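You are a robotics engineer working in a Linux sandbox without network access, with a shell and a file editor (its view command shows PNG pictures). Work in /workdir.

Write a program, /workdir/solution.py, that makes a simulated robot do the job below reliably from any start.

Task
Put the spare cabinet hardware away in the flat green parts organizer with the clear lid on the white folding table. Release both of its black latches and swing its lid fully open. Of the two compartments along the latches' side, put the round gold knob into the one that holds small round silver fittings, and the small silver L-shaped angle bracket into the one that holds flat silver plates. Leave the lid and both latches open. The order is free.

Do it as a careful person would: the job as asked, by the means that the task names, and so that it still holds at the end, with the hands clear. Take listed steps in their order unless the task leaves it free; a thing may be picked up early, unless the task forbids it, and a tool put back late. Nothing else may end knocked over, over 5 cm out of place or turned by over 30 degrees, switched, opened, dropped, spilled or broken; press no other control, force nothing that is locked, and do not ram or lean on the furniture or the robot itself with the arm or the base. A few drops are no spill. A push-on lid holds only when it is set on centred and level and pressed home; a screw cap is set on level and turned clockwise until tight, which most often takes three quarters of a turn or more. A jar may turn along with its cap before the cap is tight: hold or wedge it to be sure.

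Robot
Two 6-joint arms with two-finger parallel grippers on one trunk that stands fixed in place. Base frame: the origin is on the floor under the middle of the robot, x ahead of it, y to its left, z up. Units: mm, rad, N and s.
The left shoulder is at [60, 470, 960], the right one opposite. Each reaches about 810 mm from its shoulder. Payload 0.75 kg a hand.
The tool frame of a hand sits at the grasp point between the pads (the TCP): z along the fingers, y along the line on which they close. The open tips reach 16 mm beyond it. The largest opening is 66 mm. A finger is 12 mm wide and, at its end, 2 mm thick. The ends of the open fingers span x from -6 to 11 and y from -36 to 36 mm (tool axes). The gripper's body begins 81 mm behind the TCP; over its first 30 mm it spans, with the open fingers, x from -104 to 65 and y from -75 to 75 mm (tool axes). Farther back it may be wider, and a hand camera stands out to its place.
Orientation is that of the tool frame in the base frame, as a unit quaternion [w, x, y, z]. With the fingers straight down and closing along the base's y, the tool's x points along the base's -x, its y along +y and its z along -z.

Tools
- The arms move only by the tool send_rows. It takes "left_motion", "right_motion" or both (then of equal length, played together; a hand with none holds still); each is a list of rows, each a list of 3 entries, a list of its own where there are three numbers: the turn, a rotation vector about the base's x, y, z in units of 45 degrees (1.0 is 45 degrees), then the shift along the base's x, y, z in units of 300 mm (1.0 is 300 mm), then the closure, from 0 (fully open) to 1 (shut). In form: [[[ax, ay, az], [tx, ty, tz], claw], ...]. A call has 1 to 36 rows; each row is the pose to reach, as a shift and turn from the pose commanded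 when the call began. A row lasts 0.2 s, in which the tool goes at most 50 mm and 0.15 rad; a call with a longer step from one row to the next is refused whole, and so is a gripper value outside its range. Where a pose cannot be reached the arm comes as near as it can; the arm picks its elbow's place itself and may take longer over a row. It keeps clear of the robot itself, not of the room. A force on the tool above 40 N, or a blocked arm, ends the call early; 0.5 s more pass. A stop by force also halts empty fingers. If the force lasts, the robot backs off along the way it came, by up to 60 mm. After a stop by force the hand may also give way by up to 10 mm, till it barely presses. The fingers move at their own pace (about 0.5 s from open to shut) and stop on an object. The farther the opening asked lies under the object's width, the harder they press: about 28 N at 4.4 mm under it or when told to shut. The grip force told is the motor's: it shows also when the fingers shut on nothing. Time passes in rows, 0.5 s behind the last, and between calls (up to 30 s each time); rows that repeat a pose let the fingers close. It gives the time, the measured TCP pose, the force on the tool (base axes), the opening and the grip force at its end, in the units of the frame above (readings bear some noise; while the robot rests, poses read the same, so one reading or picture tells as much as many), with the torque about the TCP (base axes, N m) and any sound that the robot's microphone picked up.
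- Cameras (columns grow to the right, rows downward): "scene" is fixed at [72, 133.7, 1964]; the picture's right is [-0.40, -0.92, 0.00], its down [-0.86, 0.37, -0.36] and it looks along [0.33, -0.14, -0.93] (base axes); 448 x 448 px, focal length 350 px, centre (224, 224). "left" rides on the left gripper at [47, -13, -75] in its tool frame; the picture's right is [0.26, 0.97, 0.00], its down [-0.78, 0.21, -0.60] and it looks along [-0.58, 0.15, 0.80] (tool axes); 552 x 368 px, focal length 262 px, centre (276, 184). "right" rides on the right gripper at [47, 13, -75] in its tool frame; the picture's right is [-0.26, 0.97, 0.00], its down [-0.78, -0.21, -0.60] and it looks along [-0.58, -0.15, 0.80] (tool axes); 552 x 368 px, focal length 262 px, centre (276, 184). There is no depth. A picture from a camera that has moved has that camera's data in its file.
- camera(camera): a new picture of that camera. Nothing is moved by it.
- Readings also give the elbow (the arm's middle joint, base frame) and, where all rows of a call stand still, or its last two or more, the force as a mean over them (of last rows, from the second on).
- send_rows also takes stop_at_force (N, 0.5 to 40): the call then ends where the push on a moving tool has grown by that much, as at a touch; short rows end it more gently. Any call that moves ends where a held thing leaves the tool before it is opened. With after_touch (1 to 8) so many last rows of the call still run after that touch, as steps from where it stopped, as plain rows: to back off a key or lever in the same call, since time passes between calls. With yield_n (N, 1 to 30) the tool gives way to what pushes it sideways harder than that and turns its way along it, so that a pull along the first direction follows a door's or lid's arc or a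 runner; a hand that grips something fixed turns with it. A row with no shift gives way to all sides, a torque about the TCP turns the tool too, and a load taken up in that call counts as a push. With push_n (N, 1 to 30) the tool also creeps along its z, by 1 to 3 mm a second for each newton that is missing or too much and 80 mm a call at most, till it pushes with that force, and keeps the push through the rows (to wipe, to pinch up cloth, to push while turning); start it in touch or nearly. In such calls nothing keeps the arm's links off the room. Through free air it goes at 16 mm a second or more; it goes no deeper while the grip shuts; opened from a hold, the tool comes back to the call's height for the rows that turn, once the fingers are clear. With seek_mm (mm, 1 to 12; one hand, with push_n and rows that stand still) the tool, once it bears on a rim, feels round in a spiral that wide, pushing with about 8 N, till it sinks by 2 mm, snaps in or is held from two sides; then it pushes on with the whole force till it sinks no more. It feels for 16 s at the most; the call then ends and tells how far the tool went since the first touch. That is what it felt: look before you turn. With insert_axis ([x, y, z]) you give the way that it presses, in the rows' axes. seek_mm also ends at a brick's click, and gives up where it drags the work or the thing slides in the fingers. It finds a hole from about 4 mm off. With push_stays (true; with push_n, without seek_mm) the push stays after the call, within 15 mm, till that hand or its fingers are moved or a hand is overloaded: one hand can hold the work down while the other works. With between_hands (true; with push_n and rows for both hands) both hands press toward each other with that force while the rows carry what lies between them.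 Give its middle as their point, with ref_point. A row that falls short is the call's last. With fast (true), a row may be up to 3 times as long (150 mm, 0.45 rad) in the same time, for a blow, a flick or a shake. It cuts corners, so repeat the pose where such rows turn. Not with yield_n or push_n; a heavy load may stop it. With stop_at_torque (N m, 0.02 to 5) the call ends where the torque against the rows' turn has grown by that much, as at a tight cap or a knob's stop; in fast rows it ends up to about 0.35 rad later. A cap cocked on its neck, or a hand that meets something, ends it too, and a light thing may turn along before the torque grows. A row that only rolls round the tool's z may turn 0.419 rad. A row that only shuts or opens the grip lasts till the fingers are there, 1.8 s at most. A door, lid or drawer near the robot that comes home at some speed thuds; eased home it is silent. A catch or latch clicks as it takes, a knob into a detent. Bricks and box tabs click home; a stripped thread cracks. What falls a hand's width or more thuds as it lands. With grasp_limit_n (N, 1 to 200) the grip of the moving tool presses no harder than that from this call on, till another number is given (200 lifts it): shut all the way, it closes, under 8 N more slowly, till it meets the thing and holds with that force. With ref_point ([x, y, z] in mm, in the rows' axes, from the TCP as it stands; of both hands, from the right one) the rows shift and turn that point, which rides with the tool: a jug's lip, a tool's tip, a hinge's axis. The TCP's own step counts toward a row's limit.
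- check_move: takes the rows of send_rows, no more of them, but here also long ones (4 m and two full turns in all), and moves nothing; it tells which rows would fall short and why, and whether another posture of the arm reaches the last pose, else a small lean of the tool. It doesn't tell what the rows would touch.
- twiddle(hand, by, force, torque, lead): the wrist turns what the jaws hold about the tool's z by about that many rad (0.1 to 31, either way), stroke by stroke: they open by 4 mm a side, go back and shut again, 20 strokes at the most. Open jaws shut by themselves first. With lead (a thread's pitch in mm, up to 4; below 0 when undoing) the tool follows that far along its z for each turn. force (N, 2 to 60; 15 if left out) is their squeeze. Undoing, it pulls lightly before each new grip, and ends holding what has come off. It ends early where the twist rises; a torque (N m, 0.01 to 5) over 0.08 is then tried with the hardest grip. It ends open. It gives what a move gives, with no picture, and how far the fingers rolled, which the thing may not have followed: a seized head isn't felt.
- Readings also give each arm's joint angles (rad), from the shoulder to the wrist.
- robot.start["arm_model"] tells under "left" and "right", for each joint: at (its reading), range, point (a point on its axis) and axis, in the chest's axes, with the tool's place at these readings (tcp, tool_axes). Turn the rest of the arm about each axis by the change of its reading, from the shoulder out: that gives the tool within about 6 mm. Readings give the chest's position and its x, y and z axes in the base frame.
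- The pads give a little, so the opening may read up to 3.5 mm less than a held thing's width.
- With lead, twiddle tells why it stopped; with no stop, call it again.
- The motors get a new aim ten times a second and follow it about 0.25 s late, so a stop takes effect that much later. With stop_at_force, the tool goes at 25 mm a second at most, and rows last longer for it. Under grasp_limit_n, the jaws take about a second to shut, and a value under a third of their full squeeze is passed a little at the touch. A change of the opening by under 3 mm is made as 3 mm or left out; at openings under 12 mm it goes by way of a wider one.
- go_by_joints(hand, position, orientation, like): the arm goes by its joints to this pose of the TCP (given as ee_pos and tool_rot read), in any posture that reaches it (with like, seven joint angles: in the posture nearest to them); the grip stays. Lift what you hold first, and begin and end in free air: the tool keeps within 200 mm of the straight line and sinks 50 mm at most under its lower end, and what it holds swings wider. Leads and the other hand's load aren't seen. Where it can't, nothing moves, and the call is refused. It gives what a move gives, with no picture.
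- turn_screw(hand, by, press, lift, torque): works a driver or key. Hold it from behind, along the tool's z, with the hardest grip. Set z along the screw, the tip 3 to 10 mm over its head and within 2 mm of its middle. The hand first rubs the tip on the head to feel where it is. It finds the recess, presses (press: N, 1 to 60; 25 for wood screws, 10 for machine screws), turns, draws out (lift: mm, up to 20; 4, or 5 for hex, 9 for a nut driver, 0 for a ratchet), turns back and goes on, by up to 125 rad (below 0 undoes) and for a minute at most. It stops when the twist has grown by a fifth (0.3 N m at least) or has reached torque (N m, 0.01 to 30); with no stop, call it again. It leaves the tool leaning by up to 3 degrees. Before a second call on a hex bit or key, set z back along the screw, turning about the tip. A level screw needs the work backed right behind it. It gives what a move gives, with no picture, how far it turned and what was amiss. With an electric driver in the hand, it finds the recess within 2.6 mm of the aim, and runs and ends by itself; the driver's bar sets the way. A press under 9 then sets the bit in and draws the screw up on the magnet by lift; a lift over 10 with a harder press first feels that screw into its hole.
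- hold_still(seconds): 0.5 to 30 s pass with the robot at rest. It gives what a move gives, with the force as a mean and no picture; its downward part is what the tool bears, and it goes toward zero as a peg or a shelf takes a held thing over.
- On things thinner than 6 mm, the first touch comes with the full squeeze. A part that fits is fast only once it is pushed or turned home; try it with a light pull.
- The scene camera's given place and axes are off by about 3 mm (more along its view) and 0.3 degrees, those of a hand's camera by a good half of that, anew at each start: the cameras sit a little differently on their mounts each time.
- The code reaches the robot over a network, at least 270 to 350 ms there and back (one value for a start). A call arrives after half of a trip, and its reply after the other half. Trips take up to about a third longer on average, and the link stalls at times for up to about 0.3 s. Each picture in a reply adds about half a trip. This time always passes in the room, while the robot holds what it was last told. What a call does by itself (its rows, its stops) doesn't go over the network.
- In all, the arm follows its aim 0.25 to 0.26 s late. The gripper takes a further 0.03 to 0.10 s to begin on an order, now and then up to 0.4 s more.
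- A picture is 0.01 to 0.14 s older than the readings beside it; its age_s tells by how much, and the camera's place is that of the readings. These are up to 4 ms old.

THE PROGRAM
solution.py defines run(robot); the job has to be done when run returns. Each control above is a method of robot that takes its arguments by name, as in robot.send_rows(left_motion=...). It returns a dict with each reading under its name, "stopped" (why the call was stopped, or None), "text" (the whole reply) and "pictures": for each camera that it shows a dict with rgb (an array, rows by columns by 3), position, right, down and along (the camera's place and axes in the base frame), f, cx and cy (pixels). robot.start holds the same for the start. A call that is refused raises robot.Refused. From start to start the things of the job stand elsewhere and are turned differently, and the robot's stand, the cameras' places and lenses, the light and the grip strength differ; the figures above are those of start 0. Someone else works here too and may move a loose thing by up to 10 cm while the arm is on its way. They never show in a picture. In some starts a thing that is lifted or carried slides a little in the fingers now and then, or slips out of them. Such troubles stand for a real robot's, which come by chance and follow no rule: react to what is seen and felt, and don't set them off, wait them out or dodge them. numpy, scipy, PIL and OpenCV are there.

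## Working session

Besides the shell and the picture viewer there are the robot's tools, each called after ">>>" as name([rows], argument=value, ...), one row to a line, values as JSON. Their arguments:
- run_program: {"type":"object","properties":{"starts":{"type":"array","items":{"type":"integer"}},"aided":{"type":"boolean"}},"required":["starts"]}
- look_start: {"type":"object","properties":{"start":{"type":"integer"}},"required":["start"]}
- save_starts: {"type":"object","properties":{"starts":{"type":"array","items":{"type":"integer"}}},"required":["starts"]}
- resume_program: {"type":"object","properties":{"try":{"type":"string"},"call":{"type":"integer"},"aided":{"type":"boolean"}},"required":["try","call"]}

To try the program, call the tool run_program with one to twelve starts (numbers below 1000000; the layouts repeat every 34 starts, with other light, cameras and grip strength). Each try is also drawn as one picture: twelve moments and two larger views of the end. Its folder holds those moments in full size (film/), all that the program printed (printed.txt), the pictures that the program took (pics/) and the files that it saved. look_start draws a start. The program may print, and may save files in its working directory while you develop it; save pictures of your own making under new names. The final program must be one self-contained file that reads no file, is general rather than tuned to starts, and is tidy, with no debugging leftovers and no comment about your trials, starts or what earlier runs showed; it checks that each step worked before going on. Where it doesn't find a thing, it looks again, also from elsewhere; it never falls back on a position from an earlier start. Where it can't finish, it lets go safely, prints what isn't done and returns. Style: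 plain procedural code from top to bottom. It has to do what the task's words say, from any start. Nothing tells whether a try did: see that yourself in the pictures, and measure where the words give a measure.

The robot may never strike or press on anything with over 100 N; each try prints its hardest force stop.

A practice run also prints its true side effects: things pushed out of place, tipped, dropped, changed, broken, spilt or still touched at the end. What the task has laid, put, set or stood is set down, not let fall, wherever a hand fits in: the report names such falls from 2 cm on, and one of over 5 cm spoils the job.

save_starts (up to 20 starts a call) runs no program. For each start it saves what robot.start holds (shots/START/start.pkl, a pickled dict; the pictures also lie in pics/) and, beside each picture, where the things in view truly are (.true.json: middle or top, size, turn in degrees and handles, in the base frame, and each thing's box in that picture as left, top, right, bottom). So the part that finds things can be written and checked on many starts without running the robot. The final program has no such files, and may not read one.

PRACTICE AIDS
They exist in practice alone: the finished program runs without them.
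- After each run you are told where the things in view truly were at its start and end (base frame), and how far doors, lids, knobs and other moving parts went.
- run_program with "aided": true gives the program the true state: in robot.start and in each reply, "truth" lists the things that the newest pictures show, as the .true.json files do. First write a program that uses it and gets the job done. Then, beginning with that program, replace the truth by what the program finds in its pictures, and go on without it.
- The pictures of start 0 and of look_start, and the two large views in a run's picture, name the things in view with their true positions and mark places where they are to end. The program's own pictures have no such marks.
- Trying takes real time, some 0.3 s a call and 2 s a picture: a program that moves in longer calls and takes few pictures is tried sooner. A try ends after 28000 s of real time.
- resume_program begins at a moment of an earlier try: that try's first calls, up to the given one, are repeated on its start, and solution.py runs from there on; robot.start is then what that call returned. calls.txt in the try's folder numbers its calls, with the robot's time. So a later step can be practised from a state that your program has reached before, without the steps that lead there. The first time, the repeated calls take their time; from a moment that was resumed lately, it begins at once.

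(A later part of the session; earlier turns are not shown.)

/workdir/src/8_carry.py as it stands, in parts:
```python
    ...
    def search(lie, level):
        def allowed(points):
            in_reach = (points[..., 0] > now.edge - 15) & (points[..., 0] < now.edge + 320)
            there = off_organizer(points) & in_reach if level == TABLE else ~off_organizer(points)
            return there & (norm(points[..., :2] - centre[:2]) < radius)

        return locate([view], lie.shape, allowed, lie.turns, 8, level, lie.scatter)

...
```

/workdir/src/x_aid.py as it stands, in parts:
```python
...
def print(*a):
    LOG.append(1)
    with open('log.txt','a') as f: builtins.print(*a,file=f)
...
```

```bash
cd /workdir; grep -v "sight\|above\|angles\|^ *File\|^ *\^\|^    [a-z_]*(" runs/043_start60/log.txt | grep -n "best pose\|lift\|TRUE\|slide left\|Setback\|pinch\|latch \|carry\|better" | cut -c1-130 | head -70
```

```text
5:    best pose 144.01 [-73.    7.5   0. ] -56.00
7:    better place knob 21.71 [462. 525. 880.]
8:    carry knob left 1.74 0 [462.  525.  880.    1.5]
14:      TRUE left latch 0 right latch 0 lid -0 moved [0. 0.] 0.0
18:    better place bracket 48.27 [522. 510. 880.]
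19:    carry bracket left 0.59 0 [522.  510.  880.    1.2]
25:      TRUE left latch 0 right latch 0 lid -0 moved [0. 0.] 0.0
28:    slide left [-73.    6.1   0. ] -55.71
32:      TRUE left latch 0 right latch 0 lid -0 moved [-52.6  26.7] -8.9
33:    slide left [-16.6 -24.1   0. ] -45.94
37:      TRUE left latch 0 right latch 0 lid -0 moved [-87.5   2.8] -23.7
38:    slide left [9.9 9.7 0. ] -31.43
42:      TRUE left latch 0 right latch 0 lid -0 moved [-44.8  10. ] -37.2
43:    slide left [-21.5 -18.5   0. ] -18.23
47:      TRUE left latch 0 right latch 0 lid -0 moved [-86.3   5.3] -48.8
48:    slide left [ 6.6 15.   0. ] -5.54
52:      TRUE left latch 0 right latch 0 lid -0 moved [-72.9   5.7] -52.8
53:    slide left [-0.2  3.2  0. ] -2.57
57:      TRUE left latch 0 right latch 0 lid -0 moved [-68.    7.3] -53.9
58:    slide left [-2.3 -0.6  0. ] -1.45
66:      TRUE left latch 0 right latch 30 lid -0 moved [-70.   10.7] -53.4
68:    latch 1 30.00
71:      TRUE left latch 0 right latch 59 lid -0 moved [-40.2 -20.9] -56.8
72:    latch 1 60.00
80:      TRUE left latch 27 right latch 59 lid -0 moved [-43.8 -15.9] -57.4
82:    latch -1 40.00
85:      TRUE left latch 60 right latch 44 lid -0 moved [-44.2 -60.8] -47.6
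86:    latch -1 60.00
89:    best pose 115.87 [-73.    7.5   0. ] -56.00
92:    slide left [-69.9  28.4   0. ] -8.75
96:      TRUE left latch 60 right latch 44 lid -0 moved [-65.5   3.9] -52.2
97:    slide left [-6.2 -0.1  0. ] -3.75
101:      TRUE left latch 60 right latch 44 lid -0 moved [-67.4  10.4] -54.5
102:    slide left [ 1.1 -3.4  0. ] -1.81
103:    lift right 5.07 ('tilt', np.int64(16)) ('roll', np.int64(-1)) ('last', np.float64(28.0))
107:    best pose 90.45 [-70.8  10.    0. ] -54.20
110:    slide left [0. 0. 0.] 0.00
111:    lift right 5.08 ('tilt', np.int64(16)) ('roll', np.int64(-1)) ('last', np.float64(28.0))
115:    best pose 90.47 [-70.8  10.1   0. ] -54.22
118:    slide left [0. 0. 0.] 0.00
119:    lift right 5.08 ('tilt', np.int64(16)) ('roll', np.int64(-1)) ('last', np.float64(28.0))
123:    best pose 89.09 [-72.3  11.8   0. ] -54.04
126:    slide left [0. 0. 0.] 0.00
127:    lift right 5.08 ('tilt', np.int64(16)) ('roll', np.int64(-1)) ('last', np.float64(28.0))
131:    best pose 90.37 [-70.7  10.    0. ] -54.18
134:    slide left [0. 0. 0.] 0.00
135:    lift right 5.08 ('tilt', np.int64(16)) ('roll', np.int64(-1)) ('last', np.float64(28.0))
139:    best pose 89.46 [-72.2  11.8   0. ] -54.16
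142:    slide left [0. 0. 0.] 0.00
143:    lift right 5.08 ('tilt', np.int64(16)) ('roll', np.int64(-1)) ('last', np.float64(28.0))
147:    best pose 90.55 [-70.5  10.3   0. ] -54.37
150:    slide left [0. 0. 0.] 0.00
151:    lift right 5.07 ('tilt', np.int64(16)) ('roll', np.int64(-1)) ('last', np.float64(28.0))
155:    best pose 89.96 [-71.7  10.5   0. ] -54.08
158:    slide left [0. 0. 0.] 0.00
159:    lift right 5.08 ('tilt', np.int64(16)) ('roll', np.int64(-1)) ('last', np.float64(28.0))
163:    best pose 90.34 [-71.   10.4   0. ] -54.28
166:    slide left [0. 0. 0.] 0.00
167:    lift right 5.07 ('tilt', np.int64(16)) ('roll', np.int64(-1)) ('last', np.float64(28.0))
171:    best pose 90.22 [-71.4  10.1   0. ] -54.13
174:    slide left [0. 0. 0.] 0.00
175:Setback: the lid doesn't open.
185:    best pose 89.28 [-72.5  12.    0. ] -54.11
188:    slide left [0. 0. 0.] 0.00
189:    lift right 5.08 ('tilt', np.int64(16)) ('roll', np.int64(-1)) ('last', np.float64(28.0))
193:    best pose 89.81 [-71.7  11.1   0. ] -54.11
196:    slide left [0. 0. 0.] 0.00
197:    lift right 5.08 ('tilt', np.int64(16)) ('roll', np.int64(-1)) ('last', np.float64(28.0))
201:    best pose 90.64 [-70.5  10.    0. ] -54.38
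204:    slide left [0. 0. 0.] 0.00
```

```bash
cd /workdir; grep -n "bracket\|best pose\|Setback\|gripped\|at thing\|^put" runs/043_start37/log.txt | cut -c1-130 | head -60
```

```text
8:    spot bracket [356.   -0.8 880.    0.1] 301.05 
9:    best pose 115.23 [-5.  32.5  0. ] 50.00
11:    delivery bracket 26.80
93:    spot bracket [351.1  -4.  880.    4.9] 215.88 
94:    best pose 73.16 [22.9 43.5  0. ] 52.71
102:at thing left t 277.3 tip [215.5 -26.  887.3] F [12.7, -13.9, -2.6] w 56.1   
103:gripped left t 278.9 tip [216.4 -26.3 887.7] F [-2.1, 1.5, -2.1] w 28.5   
104:put left t 287.0 tip [250.   15.3 887.2] F [-0.1, -0.5, 9.0] w 28.5   
108:    delivery bracket inf
110:    better place bracket 59.85 [ 631. -255.  880.]
111:    best pose 21.97 [31.   0.6  0. ] 50.00
119:    delivery bracket inf
121:    better place bracket 75.11 [ 661. -255.  880.]
122:    carry bracket right 5.04 -16 [ 376.8 -142.4  975.     5.7]
123:    spot bracket [337.6   2.8 880.    3.2] 1406.51 
124:    carry bracket right 22.32 0 [ 376.8 -142.4  975.     5.5]
125:    spot bracket [340.3   3.7 880.    3.1] 743.56 
126:    spot bracket [340.5   4.  880.    3.2] 586.85 
127:at thing right t 343.4 tip [237.8  94.6 884.2] F [13.1, 26.6, 0.4] w 27.0   
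128:gripped right t 345.1 tip [237.6  95.  889.7] F [9.9, 21.0, 2.7] w 1.6   
130:put right t 359.2 tip [104.1 100.6 985.9] F [3.5, 3.9, 11.2] w 1.6   
132:    spot bracket [ 374.  -144.7  975.    -0.8] 637.30 
133:    delivery bracket inf
135:    better place bracket 72.14 [ 661. -255.  880.]
136:    best pose 0.35 [27.6  2.5  0. ] 52.65
138:    delivery bracket inf
140:    better place bracket 78.37 [ 661. -285.  880.]
141:    best pose 0.35 [27.8  2.   0. ] 52.80
185:    spot bracket [297.1 -64.3 975.    4.8] -115.22 
186:    spot bracket [ 302.1 -163.7  975.     1.7] -157.58 
187:    spot bracket [ 305.6 -185.   975.     5.8] -1.72 tipped
188:    spot bracket [ 302.1 -163.7  975.     1.7] -157.58 
189:    spot bracket [434.8 -45.1 975.    3.4] -0.01 tipped
190:    spot bracket [ 311.7 -119.6  975.     2.7] -278.71 
191:    spot bracket [ 384.4 -138.6  975.     5.6] -316.87 tipped
192:    spot bracket [490.7 -42.4 975.    2.8] -24.06 
193:    spot bracket [520.9 -47.1 975.    2.9] 0.00 tipped
194:    spot bracket [ 300.3 -132.8  975.     3.2] -222.30 
195:    spot bracket [ 307.1 -188.4  975.     5.9] -0.11 tipped
196:    spot bracket [477.5 -44.4 975.    5.6] -0.46 
197:    spot bracket [495.2 -47.6 975.    3.1] 0.00 tipped
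198:    spot bracket [ 369.1 -163.6  975.     5. ] 0.00 
199:    spot bracket [ 364.6 -177.5  975.     5.7] 0.00 tipped
200:    spot bracket [ 475.5 -236.6  975.     5. ] 234.48 
204:at thing right t 541.8 tip [259.5   6.5 888.2] F [-15.2, -24.8, 1.2] w 56.1   
205:gripped right t 543.6 tip [260.8   4.1 886.6] F [-14.2, -23.5, -0.4] w 27.0   
207:put right t 557.8 tip [ 75.8  64.8 894.8] F [17.6, 15.3, -1.4] w 27.0   
210:    carry bracket right 1.69 -8 [ 483.  -125.8  884.     5.2]
211:    spot bracket [ 469.5 -238.1  975.     5.9] -104.75 
212:    spot bracket [ 442.8 -222.2  975.     0.2] 121.98 tipped
214:    spot bracket [ 503.1 -295.7  975.     4.3] 37.37 
215:    spot bracket [ 484.9 -251.8  975.     0.1] 0.40 
216:    spot bracket [ 474.2 -235.5  975.     1.5] 67.15 tipped
217:    spot bracket [ 385.  -161.1  975.     0.9] 0.00 
218:    spot bracket [ 376.8 -159.6  975.     2.2] 0.00 tipped
219:    spot bracket [ 485.6 -255.9  975.     0.4] 6.46 
220:    spot bracket [ 476.  -236.8  975.     1.5] 90.59 tipped
221:    spot bracket [ 485.6 -255.9  975.     0.4] 6.46 
222:    spot bracket [ 487.7 -318.2  975.     4.7] 57.65 tipped
223:    spot bracket [ 494.2 -300.8  975.     3.6] 0.36 
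```

```bash
cd /workdir; grep -n -A7 "lift right" runs/043_start60/log.txt | head -20 | cut -c1-170; grep -n "sight" runs/043_start60/log.txt | head -14 | cut -c1-150; ls runs/043_start60/pics | grep png | sed -n 30,52p | tr '\n' ' '
```

```text
133:    lift right 5.07 ('tilt', np.int64(16)) ('roll', np.int64(-1)) ('last', np.float64(28.0))
134-    sight right [0.47] [-0.3  0.6  0.8  0.4  1.2  0.7 -0.1 -0.3 -0.4  0.3  1.2  1.5]
135-    above 0.88 [ 0.  -0.1 -0.  -0.2]
136-    lid angle 0.50 0.98 4.50 0.99
137-    above 0.89 [-0.   0.1  0.  -0.4]
138-    spot knob [456.  526.3 880.    0.1] 595.87 
139-    spot bracket [511.5 504.9 880.    3.9] 371.43 
140-    best pose 90.45 [-70.8  10.    0. ] -54.20
--
144:    lift right 5.08 ('tilt', np.int64(16)) ('roll', np.int64(-1)) ('last', np.float64(28.0))
145-    sight right [0.48] [-0.3  0.7  0.8  0.7  0.9  0.6 -0.1 -0.4 -0.6  0.4  1.5  1.1]
146-    above 0.89 [-0.   0.  -0.  -0.4]
147-    lid angle 1.00 0.98 4.00 0.98
148-    above 0.88 [ 0.  -0.  -0.  -0.4]
149-    spot knob [456.  526.3 880.    0.1] 602.41 
150-    spot bracket [508.4 510.  880.    3.5] 418.87 
151-    best pose 90.47 [-70.8  10.1   0. ] -54.22
--
155:    lift right 5.08 ('tilt', np.int64(16)) ('roll', np.int64(-1)) ('last', np.float64(28.0))
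156-    sight right [0.46] [-0.3  0.6  0.8  0.8  0.9  0.6 -0.1 -0.4 -0.6  0.4  1.5  0.9]
12:    sight left [0.95] [-0.3 -0.1 -0.1 -0.8 -0.4  1.8  0.1  0.3 -0.2 -0.  -0.1  0.3]
13:    sight right [0.92] [-0.  -0.5 -0.4 -0.1 -0.6  0.6 -0.2  0.1  0.4  0.  -0.   0.1]
75:    sight right [0.8] [ 0.3  0.6  0.4 -0.4 -0.1 -0.3 -0.2 -0.  -0.6  1.3  0.2 -0.4]
84:    sight right [0.67, 0.76, 0.66] [ 0.8  0.2 -0.1  0.7 -0.7 -0.5 -0.1  0.7 -0.   0.4 -3.6 -2. ]
88:    sight right [0.88] [ 0.1 -0.5 -0.3 -0.3  0.2 -0.2 -0.   0.1  0.5  0.2 -0.3 -0. ]
91:    sight right [0.78, 0.83, 0.91] [-0.   0.  -0.  -0.2  0.3  0.   0.   0.1  0.1 -0.3 -0.7  1. ]
95:    sight right [0.82] [ 0.1 -0.  -0.1 -0.3 -0.2  0.  -0.   0.  -0.   0.1 -0.2  0.1]
104:    sight right [0.56, 0.67, 0.72] [-0.2 -0.  -0.5 -0.5 -1.3  1.   0.3  0.5 -0.  -1.3 -2.5  2.8]
108:    sight right [0.7] [-0.2  0.6  0.4  0.1  0.   0.3  0.2  0.  -0.4 -0.9 -0.1  0.5]
111:    sight right [0.57, 0.69, 0.76] [-0.   0.1 -0.   0.1  0.1  0.   0.1  0.1  0.1 -0.3 -0.5  0.2]
134:    sight right [0.47] [-0.3  0.6  0.8  0.4  1.2  0.7 -0.1 -0.3 -0.4  0.3  1.2  1.5]
145:    sight right [0.48] [-0.3  0.7  0.8  0.7  0.9  0.6 -0.1 -0.4 -0.6  0.4  1.5  1.1]
156:    sight right [0.46] [-0.3  0.6  0.8  0.8  0.9  0.6 -0.1 -0.4 -0.6  0.4  1.5  0.9]
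167:    sight right [0.46] [-0.3  0.7  0.8  0.7  1.1  0.6 -0.1 -0.3 -0.6  0.2  1.   1.1]
124_scene.png 134_scene.png 135_scene.png 145_scene.png 146_scene.png 148_right.png 158_right.png 163_right.png 164_right.png 167_right.png 175_right.png 179_right.png 180_right.png 183_right.png 192_right.png 198_right.png 199_right.png 201_right.png 209_right.png 214_right.png 215_right.png 217_scene.png 227_scene.png 
```

```bash
cd /workdir; ls runs/043_start60/pics | grep png | sed -n 53,62p | tr '\n' ' '; f=$(ls runs/043_start60/pics/*right.png | tail -1); cp $f /tmp/a.png; echo $f; cat runs/03[4-9]*/log.txt runs/04[0-3]*/log.txt | grep -A1 "    lift " | grep sight | sed 's/.*\] \[.*\]$/&/' | awk '{print substr($3,2,3)}' | sort | uniq -c | tr '\n' ';'
```

```text
228_scene.png 237_scene.png 238_scene.png 240_right.png 242_scene.png 243_scene.png 246_right.png 248_scene.png 249_scene.png 252_right.png runs/043_start60/pics/440_right.png
     36 0.4;      1 0.5;      1 0.6;     11 0.7;     24 0.8;      4 0.9;
```

View /tmp/a.png

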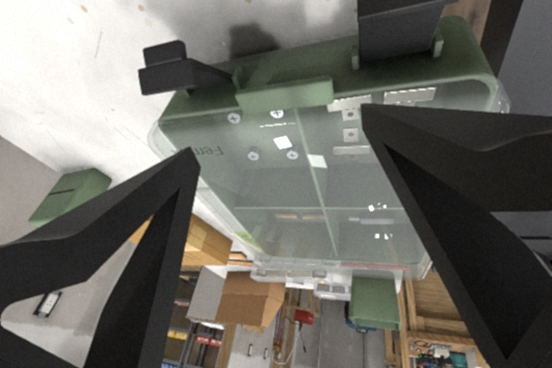

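```bash
cd /workdir; python - <<'E'
import re,glob,numpy as np
for f in sorted(glob.glob('runs/04[23]*/log.txt')+glob.glob('runs/039*/log.txt')):
    last=None; flat=False; out=[]
    for l in open(f):
        if l.startswith('flat'): flat=l
        m=re.search(r'TRUE left latch (\S+) right latch (\S+).*moved \[\s*(\S+)\s+(\S+?)\s*\] (\S+)',l)
        if m:
            v=np.array(list(map(float,m.groups())))
            if flat and last is not None: out.append('%.0f(%.0f,%.0f)'%(np.hypot(*(v-last)[2:4]),v[0],v[1]))
            flat=False; last=v
    print(f[5:-8],*out,end=' | ')
E
echo; grep -n -B3 -A4 "^flat" runs/043_start60/log.txt | cut -c1-140 | head -20; grep -A12 "^drop knob" runs/043_start32/log.txt | cut -c1-120 | head -8;  grep -A12 "^drop knob" runs/043_start33/log.txt | cut -c1-120 | head -12; grep "check latch" runs/043_start3[012]/log.txt
```

```text
039_start13 51(0,37) 5(0,60) 37(60,60) | 039_start23 5(0,60) 38(60,60) | 039_start24 45(0,51) 45(60,26) 11(60,60) | 039_start25 40(0,60) 3(60,60) | 039_start27 8(0,60) 50(60,60) | 039_start28 23(0,59) 37(60,59) | 039_start29 5(0,60) 1(60,60) | 039_start37 2(0,60) 1(60,60) | 042_start1 14(0,60) 47(60,60) | 042_start10 4(0,60) 43(60,60) | 042_start11 40(0,60) 1(60,60) | 042_start17 10(0,60) 30(56,60) | 042_start20 4(0,60) 40(60,60) | 042_start25 5(0,60) 13(60,60) | 043_start28 16(0,60) 7(60,60) | 043_start30 34(0,60) 42(60,60) | 043_start31 5(0,60) 48(52,60) | 043_start32 40(0,60) 35(60,60) | 043_start33 6(0,60) 44(60,60) | 043_start37 4(0,60) 36(60,60) | 043_start47 52(0,37) 6(0,60) 7(60,60) | 043_start60 43(0,59) 45(60,44) | 043_start82 5(0,60) 51(60,60) | 
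86-    latch 1 30.00
87-    spread 1 right 32.66 40.51
88-    sight right [0.88] [ 0.1 -0.5 -0.3 -0.3  0.2 -0.2 -0.   0.1  0.5  0.2 -0.3 -0. ]
89:flat right t 304.9 tip [189.6  64.8 961.2] F [-2.7, -5.4, -1.6] w 0.0 stopped in row 1 (right hand): the force on the tool passed its lim
90-      TRUE left latch 0 right latch 59 lid -0 moved [-40.2 -20.9] -56.8
91-    sight right [0.78, 0.83, 0.91] [-0.   0.  -0.  -0.2  0.3  0.   0.   0.1  0.1 -0.3 -0.7  1. ]
92-    angles 1 [0.84, 0.82, 0.78, 0.75, 0.65, 0.6, 0.57, 0.51, 0.52, 0.51]
93-    latch 1 60.00
--
106-    latch -1 40.00
107-    spread -1 right 4.29 8.60
108-    sight right [0.7] [-0.2  0.6  0.4  0.1  0.   0.3  0.2  0.  -0.4 -0.9 -0.1  0.5]
109:flat right t 347.6 tip [191.2 -63.9 947.2] F [1.5, 4.6, 17.0] w 0.0   
110-      TRUE left latch 60 right latch 44 lid -0 moved [-44.2 -60.8] -47.6
111-    sight right [0.57, 0.69, 0.76] [-0.   0.1 -0.   0.1  0.1  0.   0.1  0.1  0.1 -0.3 -0.5  0.2]
112-    angles -1 [0.86, 0.85, 0.83, 0.74, 0.71, 0.68, 0.62, 0.53, 0.39, 0.38]
113-    latch -1 60.00
drop knob (array([119.4, -13.9, 898. ]), 75)
    spot knob [426.6 112.4 884.   -0.3] 229.25 
 found [123.1 -18.2 884. ]
Setback: no hand can bring the knob to its compartment.
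Traceback (most recent call last):
  File "solution.py", line 2069, in run
    step()
    ~~~~^^
drop knob (array([-131.9,   89.5,  897. ]), 0)
    spot knob [ 484.  -177.4  884.    -0.8] 560.71 
 found [-129.3   92.5  884. ]
over right t 259.3 tip [-130.6   92.3  922.7] F [-0.8, 0.0, -4.0] w 0.0   
on right t 262.6 tip [-134.1   90.3  912. ] F [5.8, 7.5, 8.8] w 0.0   
drawn right t 265.4 tip [-80.9  61.1 885.8] F [12.6, 13.6, 0.0] w 0.0   
    above 0.96 [ 0.  -0.   0.  -0.3]
    spot knob [ 473.9 -169.4  884.     0.7] 486.01 
over right t 286.7 tip [-122.2   83.7  920.9] F [-1.9, -2.7, -6.6] w 0.0   
on right t 290.1 tip [-124.8   81.   914. ] F [2.7, 1.1, 5.0] w 0.0   
drawn right t 293.0 tip [-77.4  58.2 889.9] F [14.5, 11.8, -2.6] w 0.0   
    above 0.95 [-0.   0.   0.  -0.3]
runs/043_start30/log.txt:    check latch -1 60.00
runs/043_start30/log.txt:    check latch 1 60.00
runs/043_start31/log.txt:    check latch -1 60.00
runs/043_start31/log.txt:    check latch 1 60.00
```

```bash
cd /workdir; for s in 043_start82 043_start60 042_start10; do grep "^open\|^lever\|^shut\|TRUE\|^flat\|^pressed\|^set \|^    latch" runs/$s/log.txt | grep -A12 "^set " | grep -v "^--" | awk '{ if ($1=="open") {o=$0} else { if (o) print o; o=""; print } }' | cut -c1-105 | sed -n 1,20p; echo; done | sed 's/ left t\| right t/ t/; s/  */ /g'
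```

```text
set 6.6 t 200.9 tip [128.8 63.7 984. ] F [0.0, -0.3, -8.4] w 13.5 
pressed 4.4 t 203.1 tip [128.8 63.6 973.6] F [8.6, -13.9, 16.1] w 12.9 
open 4.9 t 208.9 tip [143.3 62.7 974.9] F [12.3, -19.8, 21.4] w 49.2 
 TRUE left latch 0 right latch 30 lid -0 moved [24.3 15.4] 14.3
shut 6.6 t 211.5 tip [171.4 63.7 971.2] F [0.6, -3.5, 6.4] w 0.0 
 latch 1 40.00
flat t 225.3 tip [191.4 64.4 945.2] F [-9.9, 12.8, -3.2] w 0.0 
 TRUE left latch 0 right latch 60 lid -0 moved [28.3 18.2] 13.8
 latch 1 60.00
set 6.9 t 242.4 tip [128.8 -66.1 985.4] F [-1.2, 1.3, -7.4] w 13.1 
pressed 4.8 t 244.6 tip [128.2 -66.6 977.5] F [9.2, -15.0, 14.7] w 12.9 
open 5.3 t 250.5 tip [141.8 -68.1 979.4] F [12.9, -20.0, 22.8] w 49.2 
 TRUE left latch 28 right latch 60 lid -0 moved [27.3 18.1] 13.8
shut 5.9 t 253.0 tip [162.9 -66.2 977.7] F [11.1, -20.1, 19.0] w 0.0 
 latch -1 30.00
flat t 282.8 tip [191.5 -67.3 947.2] F [-15.7, 8.6, -1.4] w 0.0 
 TRUE left latch 60 right latch 60 lid -0 moved [77.8 14. ] 22.0
 latch -1 60.00
 TRUE left latch 60 right latch 60 lid -0 moved [25.5 6.2] 10.3
 TRUE left latch 60 right latch 60 lid -0 moved [24.6 14.8] 13.8

set 7.1 t 278.6 tip [129.7 63.4 984.6] F [-5.5, -9.5, -7.8] w 12.9 
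pressed 5.3 t 280.8 tip [128.4 64.3 977.6] F [9.4, 14.1, 18.9] w 12.2 
open 5.0 t 286.8 tip [141.2 66.3 979.4] F [13.7, 21.2, 23.0] w 49.0 
 TRUE left latch 0 right latch 30 lid -0 moved [-70. 10.7] -53.4
shut 5.7 t 289.3 tip [161.4 62.2 976.5] F [11.8, 21.9, 19.3] w 0.0 
 latch 1 30.00
flat t 304.9 tip [189.6 64.8 961.2] F [-2.7, -5.4, -1.6] w 0.0 stopped in row 1 (right hand): the 
 TRUE left latch 0 right latch 59 lid -0 moved [-40.2 -20.9] -56.8
 latch 1 60.00
set 7.1 t 321.9 tip [128.3 -64. 979.6] F [-9.1, -15.3, -4.2] w 13.3 
pressed 5.5 t 324.1 tip [124.1 -63. 978.7] F [0.3, -0.3, 17.1] w 12.2 
open 5.2 t 330.0 tip [136. -61.6 980.3] F [10.0, 20.4, 22.4] w 49.3 
 TRUE left latch 27 right latch 59 lid -0 moved [-43.8 -15.9] -57.4
shut 5.9 t 332.5 tip [159. -65.8 977.9] F [8.4, 21.4, 18.4] w 0.0 
 latch -1 40.00
flat t 347.6 tip [191.2 -63.9 947.2] F [1.5, 4.6, 17.0] w 0.0 
 TRUE left latch 60 right latch 44 lid -0 moved [-44.2 -60.8] -47.6
 latch -1 60.00
 TRUE left latch 60 right latch 44 lid -0 moved [-65.5 3.9] -52.2
 TRUE left latch 60 right latch 44 lid -0 moved [-67.4 10.4] -54.5

set 7.1 t 21.0 tip [129.4 65.2 979.3] F [1.4, 0.2, 6.2] w 13.0 
pressed 6.3 t 23.2 tip [128.4 65.5 978.4] F [-1.1, -2.1, 16.6] w 12.2 
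open 4.8 t 27.6 tip [141.5 64.4 979.5] F [17.3, 7.2, 22.4] w 49.0 
 TRUE left latch 0 right latch 27 lid -0 moved [-3.1 0.9] 0.6
shut 6.6 t 30.1 tip [170.5 65. 977.2] F [4.7, 2.4, 6.6] w 0.0 
 latch 1 35.00
flat t 43.3 tip [190.8 64.3 948.4] F [8.1, -2.0, 31.2] w 0.0 
 TRUE left latch 0 right latch 60 lid -0 moved [0.4 2.2] -0.6
 latch 1 60.00
set 6.7 t 60.7 tip [127.8 -65.3 980.9] F [-2.7, -1.8, -9.4] w 13.0 
pressed 5.1 t 63.0 tip [125.4 -66.2 978.2] F [5.8, 6.5, 21.9] w 11.9 
open 4.8 t 68.8 tip [139.5 -68.2 979.9] F [12.6, 11.7, 20.9] w 48.6 
 TRUE left latch 28 right latch 60 lid -0 moved [-2.7 1.5] -0.6
shut 5.2 t 71.4 tip [161.2 -64.8 977.2] F [14.5, 11.6, 15.6] w 0.0 
 latch -1 15.00
flat t 86.7 tip [192.5 -64.9 946.7] F [10.6, 0.8, 21.0] w 0.0 
 TRUE left latch 60 right latch 60 lid -0 moved [ 37.9 -11.8] 6.9
 latch -1 60.00
 TRUE left latch 60 right latch 60 lid -0 moved [ 37.1 -13.2] 6.3
 TRUE left latch 60 right latch 60 lid 36 moved [ 34.7 -13.1] 7.0
```

```bash
cd /workdir; last=""; for r in 027 029 030 031 032 033 034 035 036 037 038; do f=$(ls runs/${r}_*/solution.py | head -1); t=$(awk '/^def spread/,/^def flatten/' $f | grep -A8 "'lever" | grep -v "tell\|^$\|def flatten"); if [ "$t" != "$last" ]; then echo "== $r $(ls -d runs/${r}_* | sed 's/.*start//' | tr '\n' ' ')"; echo "$t"; fi; last="$t"; done; ls dev/e2*.py; head -c 1500 dev/e24.py
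```

```text
== 029 0 1 11 19 22 26 3 7 
    rise(hand, 60)
== 030 1 11 26 3 7 
    rise(hand, 60)
    return done
== 033 14 
    # The outer fingertip may be under the hook: draw it back before lifting.
    nudge(hand, (13 - width(hand)) / 2 * plan.way, 0.03 * axis, 6, 1 - 13 / 66, **pressing(force))
    rise(hand, 60)
    return done
== 038 13 14 15 16 17 20 21 37 
    # The outer fingertip may be caught under the hook: shutting the hand toward it sets it free.
    nudge(hand, (width(hand) / 2 - 2) * plan.way + 4 * Z, rows=6, claw=1)
    rise(hand, 60)
    return done
dev/e21.py
dev/e22.py
dev/e23.py
dev/e24.py
dev/e25.py
dev/e26.py
dev/e27.py

def run(robot):
    begin(robot); now.adrift={h:True for h in HANDS}
    hand=min(HANDS,key=lambda h:pose(h)[0][2]); now.claw[hand]=1-48/66
    r=robot.camera(camera='scene'); now.true0=now.origin,now.axes=true_org(r)
    y=pose(hand)[1][:,1]*[1,1,0]; way=unit(y)*np.sign(y@now.axes[:,0]); axis=np.cross(way,Z)
    plan=SimpleNamespace(hand=hand,way=way,R=pose(hand)[1])
    def st(tag):
        p,R=pose(hand); tell(hand,tag+' lean %.1f yaw %.1f'%(lean_of(plan),np.degrees(rotvec(R@plan.R.T)[2]))); spy(hand)
    st('before')
    nudge(hand, 22*way+4*Z, 0*axis, 6, 1); st('shut')
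    rise(hand,30); st('up')
    say(open('log.txt').read())ls: cannot access 'runs/027_*/solution.py': No such file or directory
```

```bash
cd /workdir; ls -d runs/03[1-7]_*; for r in runs/03[4-7]_*; do echo $r; head -3 $r/calls.txt | cut -c1-100; tail -6 $r/calls.txt | cut -c1-60| tr '\n' ';'; echo; cut -c1-125 $r/log.txt | head -7; done
```

```text
runs/031_start18
runs/031_start2
runs/031_start37
runs/031_start4
runs/031_start5
runs/031_start60
runs/032_start13
runs/032_start14
runs/032_start15
runs/032_start37
runs/032_start8
runs/032_start9
runs/033_start14
runs/034_start14
runs/035_start14
runs/036_start14
runs/037_start13
runs/034_start14
1 0.2 s camera
2 4.1 s send_rows
3 6.1 s send_rows
131 234.0 s camera;132 235.7 s send_rows;133 236.0 s camera;134 237.5 s send_rows;135 238.5 s go_by_joints;136 238.8 s camera;
before 2.4 left t 229.5 tip [136. -67. 983.] F [12.9, -18.8, 20.4] w 47.9   
      TRUE left latch 25 right latch 60 lid -0 moved [0. 0.] 0.0
pry 5.3 left t 231.8 tip [133.3 -62.8 988.7] F [-12.5, 15.8, 7.4] w 42.8   
      TRUE left latch 19 right latch 60 lid -0 moved [-1.   0.6] 0.6
pry 8.4 left t 233.7 tip [ 127.3  -59.7 1000.8] F [-18.9, 24.3, 14.1] w 40.4   
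      TRUE left latch 16 right latch 60 lid -0 moved [-5.1  2.9] 1.7
pry 9.3 left t 235.7 tip [ 118.5  -56.4 1013.4] F [5.7, -7.4, -2.2] w 41.5 stopped in row 3 (left hand): the force on the too
runs/035_start14
1 0.2 s camera
2 4.1 s send_rows
3 6.1 s send_rows
135 239.2 s camera;136 241.7 s send_rows;137 242.0 s camera;138 243.4 s send_rows;139 244.4 s go_by_joints;140 244.7 s camera;
before lean 2.4 yaw 0.0 left t 229.5 tip [136. -67. 983.] F [12.9, -18.8, 20.4] w 47.9   
      TRUE left latch 25 right latch 60 lid -0 moved [0. 0.] 0.0
shut lean 6.6 yaw -0.9 left t 232.4 tip [168.4 -65.6 959.9] F [8.4, -10.7, 4.3] w 0.0   
      TRUE left latch 52 right latch 60 lid -0 moved [-7.   0.7] -2.3
roll lean 6.2 yaw 16.2 left t 234.7 tip [171.5 -65.7 965.2] F [-5.6, 6.6, -0.4] w 0.0   
      TRUE left latch 53 lid -0 moved [-7.   0.7] -2.3
roll lean 6.4 yaw 33.2 left t 236.8 tip [172.5 -65.3 965.9] F [-13.9, 15.2, -4.7] w 0.0   
runs/036_start14
1 0.2 s camera
2 4.1 s send_rows
3 6.1 s send_rows
127 230.3 s camera;128 232.4 s send_rows;129 232.7 s camera;130 234.1 s send_rows;131 235.2 s go_by_joints;132 235.4 s camera;
before lean 2.4 yaw 0.0 left t 229.5 tip [136. -67. 983.] F [12.9, -18.8, 20.4] w 47.9   
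      TRUE left latch 25 right latch 60 lid -0 moved [0. 0.] 0.0
shut lean 6.6 yaw -0.9 left t 232.4 tip [168.4 -65.6 959.9] F [8.4, -10.7, 4.3] w 0.0   
      TRUE left latch 52 right latch 60 lid -0 moved [-7.   0.7] -2.3
up lean 7.5 yaw -0.6 left t 235.2 tip [170.2 -65.6 986.4] F [-7.3, 7.3, -1.8] w 0.0   
      TRUE left latch 53 right latch 60 lid -0 moved [-7.   0.7] -2.3
before lean 2.4 yaw 0.0 left t 229.5 tip [136. -67. 983.] F [12.9, -18.8, 20.4] w 47.9   
runs/037_start13
1 0.2 s camera
2 4.2 s send_rows
3 6.3 s send_rows
124 241.7 s camera;125 243.9 s send_rows;126 244.3 s camera;127 245.8 s send_rows;128 246.9 s go_by_joints;129 247.2 s camera;
before lean 6.6 yaw 0.0 right t 240.7 tip [144.5 -51.5 981. ] F [13.7, 20.5, 19.9] w 46.9   
      TRUE left latch 25 right latch 60 lid -0 moved [0. 0.] 0.0
shut lean 10.9 yaw 0.6 right t 243.9 tip [175.1 -54.  961.7] F [7.0, 12.1, 4.5] w 0.0   
      TRUE left latch 52 right latch 60 lid -0 moved [-8.6  4.4] -1.3
up lean 11.7 yaw 0.5 right t 246.9 tip [174.5 -53.7 991.4] F [0.2, 2.7, 3.6] w 0.0   
      TRUE left latch 53 right latch 60 lid -0 moved [-8.6  4.4] -1.3
before lean 6.6 yaw 0.0 right t 240.7 tip [144.5 -51.5 981. ] F [13.7, 20.5, 19.9] w 46.9   
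```

```bash
cd /workdir; sed -i "s/    nudge(hand, 22\*way/    nudge(hand, rows=3, **pressing(3)); st('eased')\n    nudge(hand, 22*way/" dev/e24.py; sed -i "s/say(open('log.txt').read())/builtins.print(open('log.txt').read().replace('  ',' '))/" dev/e24.py; ./mk e24; grep -n " 6[89]\.[0-9] s\| 7[01]\.[0-9] s" runs/042_start10/calls.txt | cut -c1-60; sed -n 123,126p runs/036_start14/calls.txt; sed -n 120,123p runs/037_start13/calls.txt
```

```text
45:45 68.8 s send_rows
46:46 69.2 s camera
47:47 71.4 s send_rows
123 226.7 s send_rows
124 228.1 s send_rows
125 229.5 s send_rows
126 229.8 s camera
120 237.7 s send_rows
121 239.2 s send_rows
122 240.7 s send_rows
123 241.1 s camera
```

>>> resume_program(try="042_start10", call=45, aided=true)

```text
start 10: the program ran to its end; ended at 77 s after 9 calls; force stops 0; side effects: none; picture: runs/044_start10/film.png
truly, at the start (base frame, mm): organizer left latch middle [269.0, -178.0, 957.0], turned to 0.0 degrees (shut 0.0, open 60.0); organizer right latch middle [283.0, -307.0, 957.0], turned to 0.0 degrees (shut 0.0, open 60.0); organizer lid middle [433.0, -226.0, 970.0], turned to -0.0 degrees (shut 0.0, open 105.0); brass cabinet knob middle [329.0, -11.0, 893.0], turned -70.0 degrees; organizer's front right compartment top [365.0, -291.0, 884.0], turned -82.0 degrees; angle bracket middle [299.0, 52.0, 900.0], turned 164.0 degrees; organizer's front left compartment top [353.0, -177.0, 884.0], turned -82.0 degrees; impact driver middle [380.0, -450.0, 1018.0], turned 10.0 degrees; impact driver chuck middle [459.0, -436.0, 1071.0], turned to 0.0 degrees (shut 0.0, open 360.0); impact driver battery middle [385.0, -449.0, 908.0], turned 10.0 degrees; plinth clip pack middle [400.0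, 440.0, 896.0], turned 0.0 degrees; green parts cup middle [320.0, 310.0, 935.0], turned -90.0 degrees; impact driver battery release catch middle [444.0, -439.0, 908.0], turned to -0.0 degrees (shut 0.0, open 14.0); lid middle [550.0, -640.0, 1120.0], turned -90.0 degrees; cam fitting middle [305.0, 325.0, 890.0], turned -95.0 degrees; cam fitting middle [335.0, 325.0, 890.0], turned -93.0 degrees
truly, at the end (base frame, mm): organizer left latch middle [223.0, -186.0, 953.0], turned to 28.6 degrees (shut 0.0, open 60.0); organizer lid middle [405.0, -220.0, 970.0], turned to -0.0 degrees (shut 0.0, open 105.0); brass cabinet knob middle [329.0, -11.0, 893.0], turned -70.0 degrees; organizer's front right compartment top [342.0, -289.0, 884.0], turned -78.0 degrees; angle bracket middle [299.0, 52.0, 900.0], turned 164.0 degrees; organizer's front left compartment top [322.0, -177.0, 884.0], turned -78.0 degrees; hinge mounting plate middle [291.0, -157.0, 889.0], turned -80.0 degrees; hinge mounting plate middle [300.0, -205.0, 889.0], turned -78.0 degrees; hinge mounting plate middle [354.0, -147.0, 889.0], turned -76.0 degrees; cam fitting middle [311.0, -272.0, 890.0], turned -75.0 degrees; hinge mounting plate middle [362.0, -195.0, 889.0], turned -81.0 degrees; parts organizer middle [403.0, -221.0, 916.0], turned -80.0 degrees; cam fitting middle [378.0, -309.0, 890.0], turned -81.0 degrees; door damper middle [447.0, -152.0, 891.0], turned -77.0 degrees; fluted dowel middle [463.0, -246.0, 889.0], turned -76.0 degrees; fluted dowel middle [471.0, -292.0, 889.0], turned -83.0 degrees
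truly, parts that move: organizer left latch turns from 0 (shut) to 60 (open) degrees: 0 at the start, 0 to 28.6 on the way, 28.6 at the end; organizer right latch turns from 0 (shut) to 60 (open) degrees: 0 at the start, 0 to 60 on the way, 60 at the end; organizer lid turns from 0 (shut) to 105 (open) degrees: -0 at the start, -0 to -0 on the way, -0 at the end; impact driver chuck turns from 0 (shut) to 360 (open) degrees: 0 at the start, 0 to 0 on the way, 0 at the end; impact driver battery release catch turns from 0 (shut) to 14 (open) degrees: -0 at the start, -0 to -0 on the way, -0 at the end
before lean 3.2 yaw 0.0 right t 68.8 tip [139.1 -63.4 973.6] F [12.5, 10.5, 21.2] w 48.6  
   TRUE left latch 28 right latch 60 lid -0 moved [0. 0.] 0.0
eased lean 3.3 yaw 0.3 right t 71.3 tip [140.5 -62.5 973.7] F [4.2, 2.8, 5.8] w 49.0  
   TRUE left latch 29 right latch 60 lid -0 moved [ 1. -0.1] 0.0
shut lean 4.0 yaw 0.2 right t 73.9 tip [161.1 -59.7 970.8] F [14.8, 12.7, 11.3] w 0.0  
   TRUE left latch 29 right latch 60 lid -0 moved [29.6 -8.9] 4.6
up lean 5.6 yaw 0.3 right t 76.7 tip [166.6 -59. 998.7] F [-4.6, -4.9, -3.1] w 0.0  
   TRUE left latch 29 lid -0 moved [30.6 -8.7] 4.7
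```

>>> resume_program(try="036_start14", call=125, aided=true)

```text
start 14: the program ran to its end; ended at 238 s after 9 calls; force stops 0; side effects: none; picture: runs/045_start14/film.png
truly, at the start (base frame, mm): organizer left latch middle [508.0, 108.0, 957.0], turned to 0.0 degrees (shut 0.0, open 60.0); organizer right latch middle [379.0, 120.0, 957.0], turned to 0.0 degrees (shut 0.0, open 60.0); organizer lid middle [429.0, -43.0, 970.0], turned to -0.0 degrees (shut 0.0, open 105.0); brass cabinet knob middle [394.0, 161.0, 893.0], turned -164.0 degrees; organizer's front right compartment top [379.0, 36.0, 884.0], turned 177.0 degrees; angle bracket middle [321.0, 160.0, 900.0], turned 175.0 degrees; organizer's front left compartment top [493.0, 26.0, 884.0], turned 177.0 degrees; impact driver middle [430.0, -350.0, 1018.0], turned 10.0 degrees; green parts cup middle [370.0, 410.0, 935.0], turned -90.0 degrees; impact driver chuck middle [509.0, -336.0, 1071.0], turned to 0.0 degrees (shut 0.0, open 360.0); cam fitting middle [355.0, 425.0, 890.0], turned -95.0 degrees; twist drill bit middle [350.0, -520.0, 884.0], turned -90.0 degrees; cam fitting middle [354.0, 396.0, 890.0], turned -88.0 degrees; cam fitting middle [385.0, 425.0, 890.0], turned -93.0 degrees; cam fitting middle [386.0, 394.0, 890.0], turned -93.0 degrees; impact driver battery middle [435.0, -349.0, 908.0], turned 10.0 degrees
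truly, at the end (base frame, mm): organizer left latch middle [482.0, 158.0, 945.0], turned to 51.2 degrees (shut 0.0, open 60.0); organizer right latch middle [352.0, 163.0, 941.0], turned to 60.0 degrees (shut 0.0, open 60.0); organizer lid middle [414.0, -24.0, 970.0], turned to -0.0 degrees (shut 0.0, open 105.0); brass cabinet knob middle [526.0, 440.0, 893.0], turned -58.0 degrees; angle bracket middle [462.0, 259.0, 900.0], turned -130.0 degrees; organizer's front left compartment top [472.0, 50.0, 884.0], turned -179.0 degrees; hinge mounting plate middle [450.0, 80.0, 889.0], turned -179.0 degrees; hinge mounting plate middle [499.0, 80.0, 889.0], turned 178.0 degrees; cam fitting middle [382.0, 81.0, 890.0], turned -176.0 degrees; cup hinge middle [400.0, 250.0, 888.0], turned -30.0 degrees; hinge leaflet middle [567.0, 222.0, 880.0], its own corners [[496.0, 283.0, 880.0], [488.0, 173.0, 880.0], [637.0, 162.0, 880.0], [646.0, 271.0, 881.0]], 100% lying open; hinge mounting plate middle [448.0, 17.0, 889.0], turned 178.0 degrees; hinge mounting plate middle [497.0, 17.0, 889.0], turned -176.0 degrees; hinge pack middle [544.0, 318.0, 893.0], turned -5.0 degrees; parts organizer middle [414.0, -22.0, 916.0], turned 179.0 degrees; hinge pack middle [563.0, 341.0, 919.0], turned 1.0 degrees
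truly, parts that move: organizer left latch turns from 0 (shut) to 60 (open) degrees: 0 at the start, 0 to 51.2 on the way, 51.2 at the end; organizer right latch turns from 0 (shut) to 60 (open) degrees: 0 at the start, 0 to 60 on the way, 60 at the end; organizer lid turns from 0 (shut) to 105 (open) degrees: -0 at the start, -0 to -0 on the way, -0 at the end; impact driver chuck turns from 0 (shut) to 360 (open) degrees: 0 at the start, 0 to 0 on the way, 0 at the end; impact driver battery release catch turns from 0 (shut) to 14 (open) degrees: -0 at the start, -0 to -0 on the way, -0 at the end; open hinge carton front flap turns from 0 (shut) to 120 (open) degrees: 62 at the start, 61.9 to 62 on the way, 61.9 at the end; open hinge carton right flap turns from 0 (shut) to 120 (open) degrees: 92 at the start, 92 to 92 on the way, 92 at the end; blue drill direction switch slides from 0 (shut) to 7 (open) mm: 0 at the start, 0 to 0 on the way, 0 at the end
before lean 2.4 yaw 0.0 left t 229.5 tip [136. -67. 983.] F [12.9, -18.8, 20.4] w 47.9  
   TRUE left latch 25 right latch 60 lid -0 moved [0. 0.] 0.0
eased lean 2.5 yaw 0.5 left t 231.8 tip [138.5 -65.6 982. ] F [-5.2, 3.1, 3.6] w 47.4  
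   TRUE left latch 24 right latch 60 lid -0 moved [ 2. -1.] 0.0
shut lean 7.0 yaw -0.7 left t 234.3 tip [167. -66.3 962.3] F [10.0, -11.9, 4.0] w 0.0  
   TRUE left latch 50 right latch 60 lid -0 moved [-7.  1.3] -1.7
up lean 7.6 yaw -0.5 left t 237.1 tip [169.5 -65.4 992.8] F [-2.1, 4.0, 0.6] w 0.0  
   TRUE left latch 51 right latch 60 lid -0 moved [-7.  1.3] -1.7
```

```bash
cd /workdir; sed -i "s/22\*way+4\*Z/22*way+14*Z/" dev/e24.py; ./mk e24
```

```text
(no output)
```

>>> resume_program(try="042_start10", call=45, aided=true)

```text
start 10: the program ran to its end; ended at 78 s after 9 calls; force stops 0; side effects: none; picture: runs/046_start10/film.png
truly, at the start (base frame, mm): organizer left latch middle [269.0, -178.0, 957.0], turned to 0.0 degrees (shut 0.0, open 60.0); organizer right latch middle [283.0, -307.0, 957.0], turned to 0.0 degrees (shut 0.0, open 60.0); organizer lid middle [433.0, -226.0, 970.0], turned to -0.0 degrees (shut 0.0, open 105.0); brass cabinet knob middle [329.0, -11.0, 893.0], turned -70.0 degrees; organizer's front right compartment top [365.0, -291.0, 884.0], turned -82.0 degrees; angle bracket middle [299.0, 52.0, 900.0], turned 164.0 degrees; organizer's front left compartment top [353.0, -177.0, 884.0], turned -82.0 degrees; impact driver middle [380.0, -450.0, 1018.0], turned 10.0 degrees; impact driver chuck middle [459.0, -436.0, 1071.0], turned to 0.0 degrees (shut 0.0, open 360.0); impact driver battery middle [385.0, -449.0, 908.0], turned 10.0 degrees; plinth clip pack middle [400.0, 440.0, 896.0], turned 0.0 degrees; green parts cup middle [320.0, 310.0, 935.0], turned -90.0 degrees; impact driver battery release catch middle [444.0, -439.0, 908.0], turned to -0.0 degrees (shut 0.0, open 14.0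); lid middle [550.0, -640.0, 1120.0], turned -90.0 degrees; cam fitting middle [305.0, 325.0, 890.0], turned -95.0 degrees; cam fitting middle [335.0, 325.0, 890.0], turned -93.0 degrees
truly, at the end (base frame, mm): organizer left latch middle [244.0, -181.0, 953.0], turned to 28.6 degrees (shut 0.0, open 60.0); organizer right latch middle [247.0, -312.0, 941.0], turned to 60.0 degrees (shut 0.0, open 60.0); organizer lid middle [423.0, -225.0, 970.0], turned to -0.0 degrees (shut 0.0, open 105.0); brass cabinet knob middle [329.0, -11.0, 893.0], turned -70.0 degrees; organizer's front right compartment top [357.0, -290.0, 884.0], turned -81.0 degrees; angle bracket middle [299.0, 52.0, 900.0], turned 164.0 degrees; organizer's front left compartment top [343.0, -177.0, 884.0], turned -81.0 degrees; hinge mounting plate middle [309.0, -156.0, 889.0], turned -83.0 degrees; hinge mounting plate middle [316.0, -204.0, 889.0], turned -81.0 degrees; hinge mounting plate middle [372.0, -149.0, 889.0], turned -79.0 degrees; hinge mounting plate middle [378.0, -197.0, 889.0], turned -84.0 degrees; parts organizer middle [421.0, -225.0, 916.0], turned -83.0 degrees; cam fitting middle [391.0, -311.0, 890.0], turned -84.0 degrees; door damper middle [465.0, -158.0, 891.0], turned -80.0 degrees; fluted dowel middle [477.0, -253.0, 889.0], turned -79.0 degrees; fluted dowel middle [483.0, -299.0, 889.0], turned -86.0 degrees
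truly, parts that move: organizer left latch turns from 0 (shut) to 60 (open) degrees: 0 at the start, 0 to 28.6 on the way, 28.6 at the end; organizer right latch turns from 0 (shut) to 60 (open) degrees: 0 at the start, 0 to 60 on the way, 60 at the end; organizer lid turns from 0 (shut) to 105 (open) degrees: -0 at the start, -0 to -0 on the way, -0 at the end; impact driver chuck turns from 0 (shut) to 360 (open) degrees: 0 at the start, 0 to 0 on the way, 0 at the end; impact driver battery release catch turns from 0 (shut) to 14 (open) degrees: -0 at the start, -0 to -0 on the way, -0 at the end
before lean 3.2 yaw 0.0 right t 68.8 tip [139.1 -63.4 973.6] F [12.5, 10.5, 21.2] w 48.6  
   TRUE left latch 28 right latch 60 lid -0 moved [0. 0.] 0.0
eased lean 3.3 yaw 0.3 right t 71.4 tip [140.5 -62.5 973.7] F [4.2, 2.8, 5.8] w 49.0  
   TRUE left latch 29 right latch 60 lid -0 moved [ 1. -0.1] 0.0
shut lean 4.9 yaw 0.3 right t 74.0 tip [164. -60.9 973.6] F [10.8, 12.4, 0.9] w 0.0  
   TRUE left latch 29 right latch 60 lid -0 moved [12.2 -3.2] 1.8
up lean 5.5 yaw 0.3 right t 76.9 tip [ 166.5 -60.4 1009.5] F [-1.7, -1.5, -0.8] w 0.0  
   TRUE left latch 29 lid -0 moved [12.2 -3.2] 1.8
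```

>>> resume_program(try="037_start13", call=122, aided=true)

```text
start 13: the program ran to its end; ended at 250 s after 9 calls; force stops 0; side effects: none; picture: runs/047_start13/film.png
truly, at the start (base frame, mm): organizer left latch middle [454.0, -182.0, 957.0], turned to 0.0 degrees (shut 0.0, open 60.0); organizer right latch middle [584.0, -189.0, 957.0], turned to 0.0 degrees (shut 0.0, open 60.0); organizer lid middle [528.0, -28.0, 970.0], turned to -0.0 degrees (shut 0.0, open 105.0); brass cabinet knob middle [443.0, 190.0, 893.0], turned 149.0 degrees; angle bracket middle [376.0, 189.0, 900.0], turned -51.0 degrees; organizer's front left compartment top [467.0, -99.0, 884.0], turned -1.0 degrees; green parts cup middle [370.0, 460.0, 935.0], turned -90.0 degrees; impact driver middle [430.0, -300.0, 1018.0], turned 10.0 degrees; cam fitting middle [355.0, 475.0, 890.0], turned -95.0 degrees; cam fitting middle [354.0, 446.0, 890.0], turned -88.0 degrees; twist drill bit middle [350.0, -470.0, 884.0], turned -90.0 degrees; cam fitting middle [385.0, 475.0, 890.0], turned -93.0 degrees; cam fitting middle [386.0, 444.0, 890.0], turned -93.0 degrees; impact driver chuck middle [509.0, -286.0, 1071.0], turned to 0.0 degrees (shut 0.0, open 360.0); carpenter pencil middle [367.0, 380.0, 883.0], turned 0.0 degrees; lid middle [600.0, -490.0, 1120.0], turned -90.0 degrees
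truly, at the end (base frame, mm): organizer left latch middle [350.0, -145.0, 948.0], turned to 43.9 degrees (shut 0.0, open 60.0); organizer right latch middle [462.0, -211.0, 941.0], turned to 59.9 degrees (shut 0.0, open 60.0); organizer lid middle [492.0, -17.0, 970.0], turned to -0.0 degrees (shut 0.0, open 105.0); brass cabinet knob middle [343.0, 107.0, 893.0], turned -150.0 degrees; organizer's front right compartment top [508.0, -109.0, 884.0], turned -26.0 degrees; angle bracket middle [376.0, 189.0, 900.0], turned -51.0 degrees; organizer's front left compartment top [407.0, -55.0, 884.0], turned -26.0 degrees; hinge mounting plate middle [369.0, -72.0, 889.0], turned -28.0 degrees; hinge mounting plate middle [413.0, -94.0, 889.0], turned -26.0 degrees; impact driver middle [430.0, -300.0, 1018.0], turned 10.0 degrees; hinge mounting plate middle [399.0, -16.0, 889.0], turned -23.0 degrees; hinge mounting plate middle [443.0, -39.0, 889.0], turned -29.0 degrees; impact driver battery middle [435.0, -299.0, 908.0], turned 10.0 degrees; cam fitting middle [501.0, -71.0, 890.0], turned -33.0 degrees; parts organizer middle [491.0, -19.0, 916.0], turned -28.0 degrees; impact driver chuck middle [509.0, -286.0, 1071.0], turned to 0.0 degrees (shut 0.0, open 360.0)
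truly, parts that move: organizer left latch turns from 0 (shut) to 60 (open) degrees: 0 at the start, 0 to 43.9 on the way, 43.9 at the end; organizer right latch turns from 0 (shut) to 60 (open) degrees: 0 at the start, 0 to 60 on the way, 59.9 at the end; organizer lid turns from 0 (shut) to 105 (open) degrees: -0 at the start, -0 to -0 on the way, -0 at the end; impact driver chuck turns from 0 (shut) to 360 (open) degrees: 0 at the start, 0 to 0 on the way, 0 at the end; impact driver battery release catch turns from 0 (shut) to 14 (open) degrees: -0 at the start, -0 to -0 on the way, -0 at the end; blue drill direction switch slides from 0 (shut) to 7 (open) mm: 0 at the start, 0 to 0 on the way, 0 at the end
before lean 6.6 yaw 0.0 right t 240.7 tip [144.5 -51.5 981. ] F [13.7, 20.5, 19.9] w 46.9  
   TRUE left latch 25 right latch 60 lid -0 moved [0. 0.] 0.0
eased lean 6.8 yaw -0.2 right t 243.3 tip [146.6 -51.7 981.5] F [-1.3, -3.7, 3.0] w 46.2  
   TRUE left latch 24 right latch 60 lid -0 moved [2.2 0. ] 0.0
shut lean 11.0 yaw 0.3 right t 245.9 tip [174.6 -53.4 976.9] F [6.2, 11.7, 5.1] w 0.0  
   TRUE left latch 43 right latch 60 lid -0 moved [-5. 4.] -1.3
up lean 12.1 yaw 0.4 right t 248.8 tip [ 175.2 -54.9 1006.8] F [-1.0, -1.2, 0.0] w 0.0  
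   TRUE left latch 44 right latch 60 lid -0 moved [-5. 4.] -1.3
```

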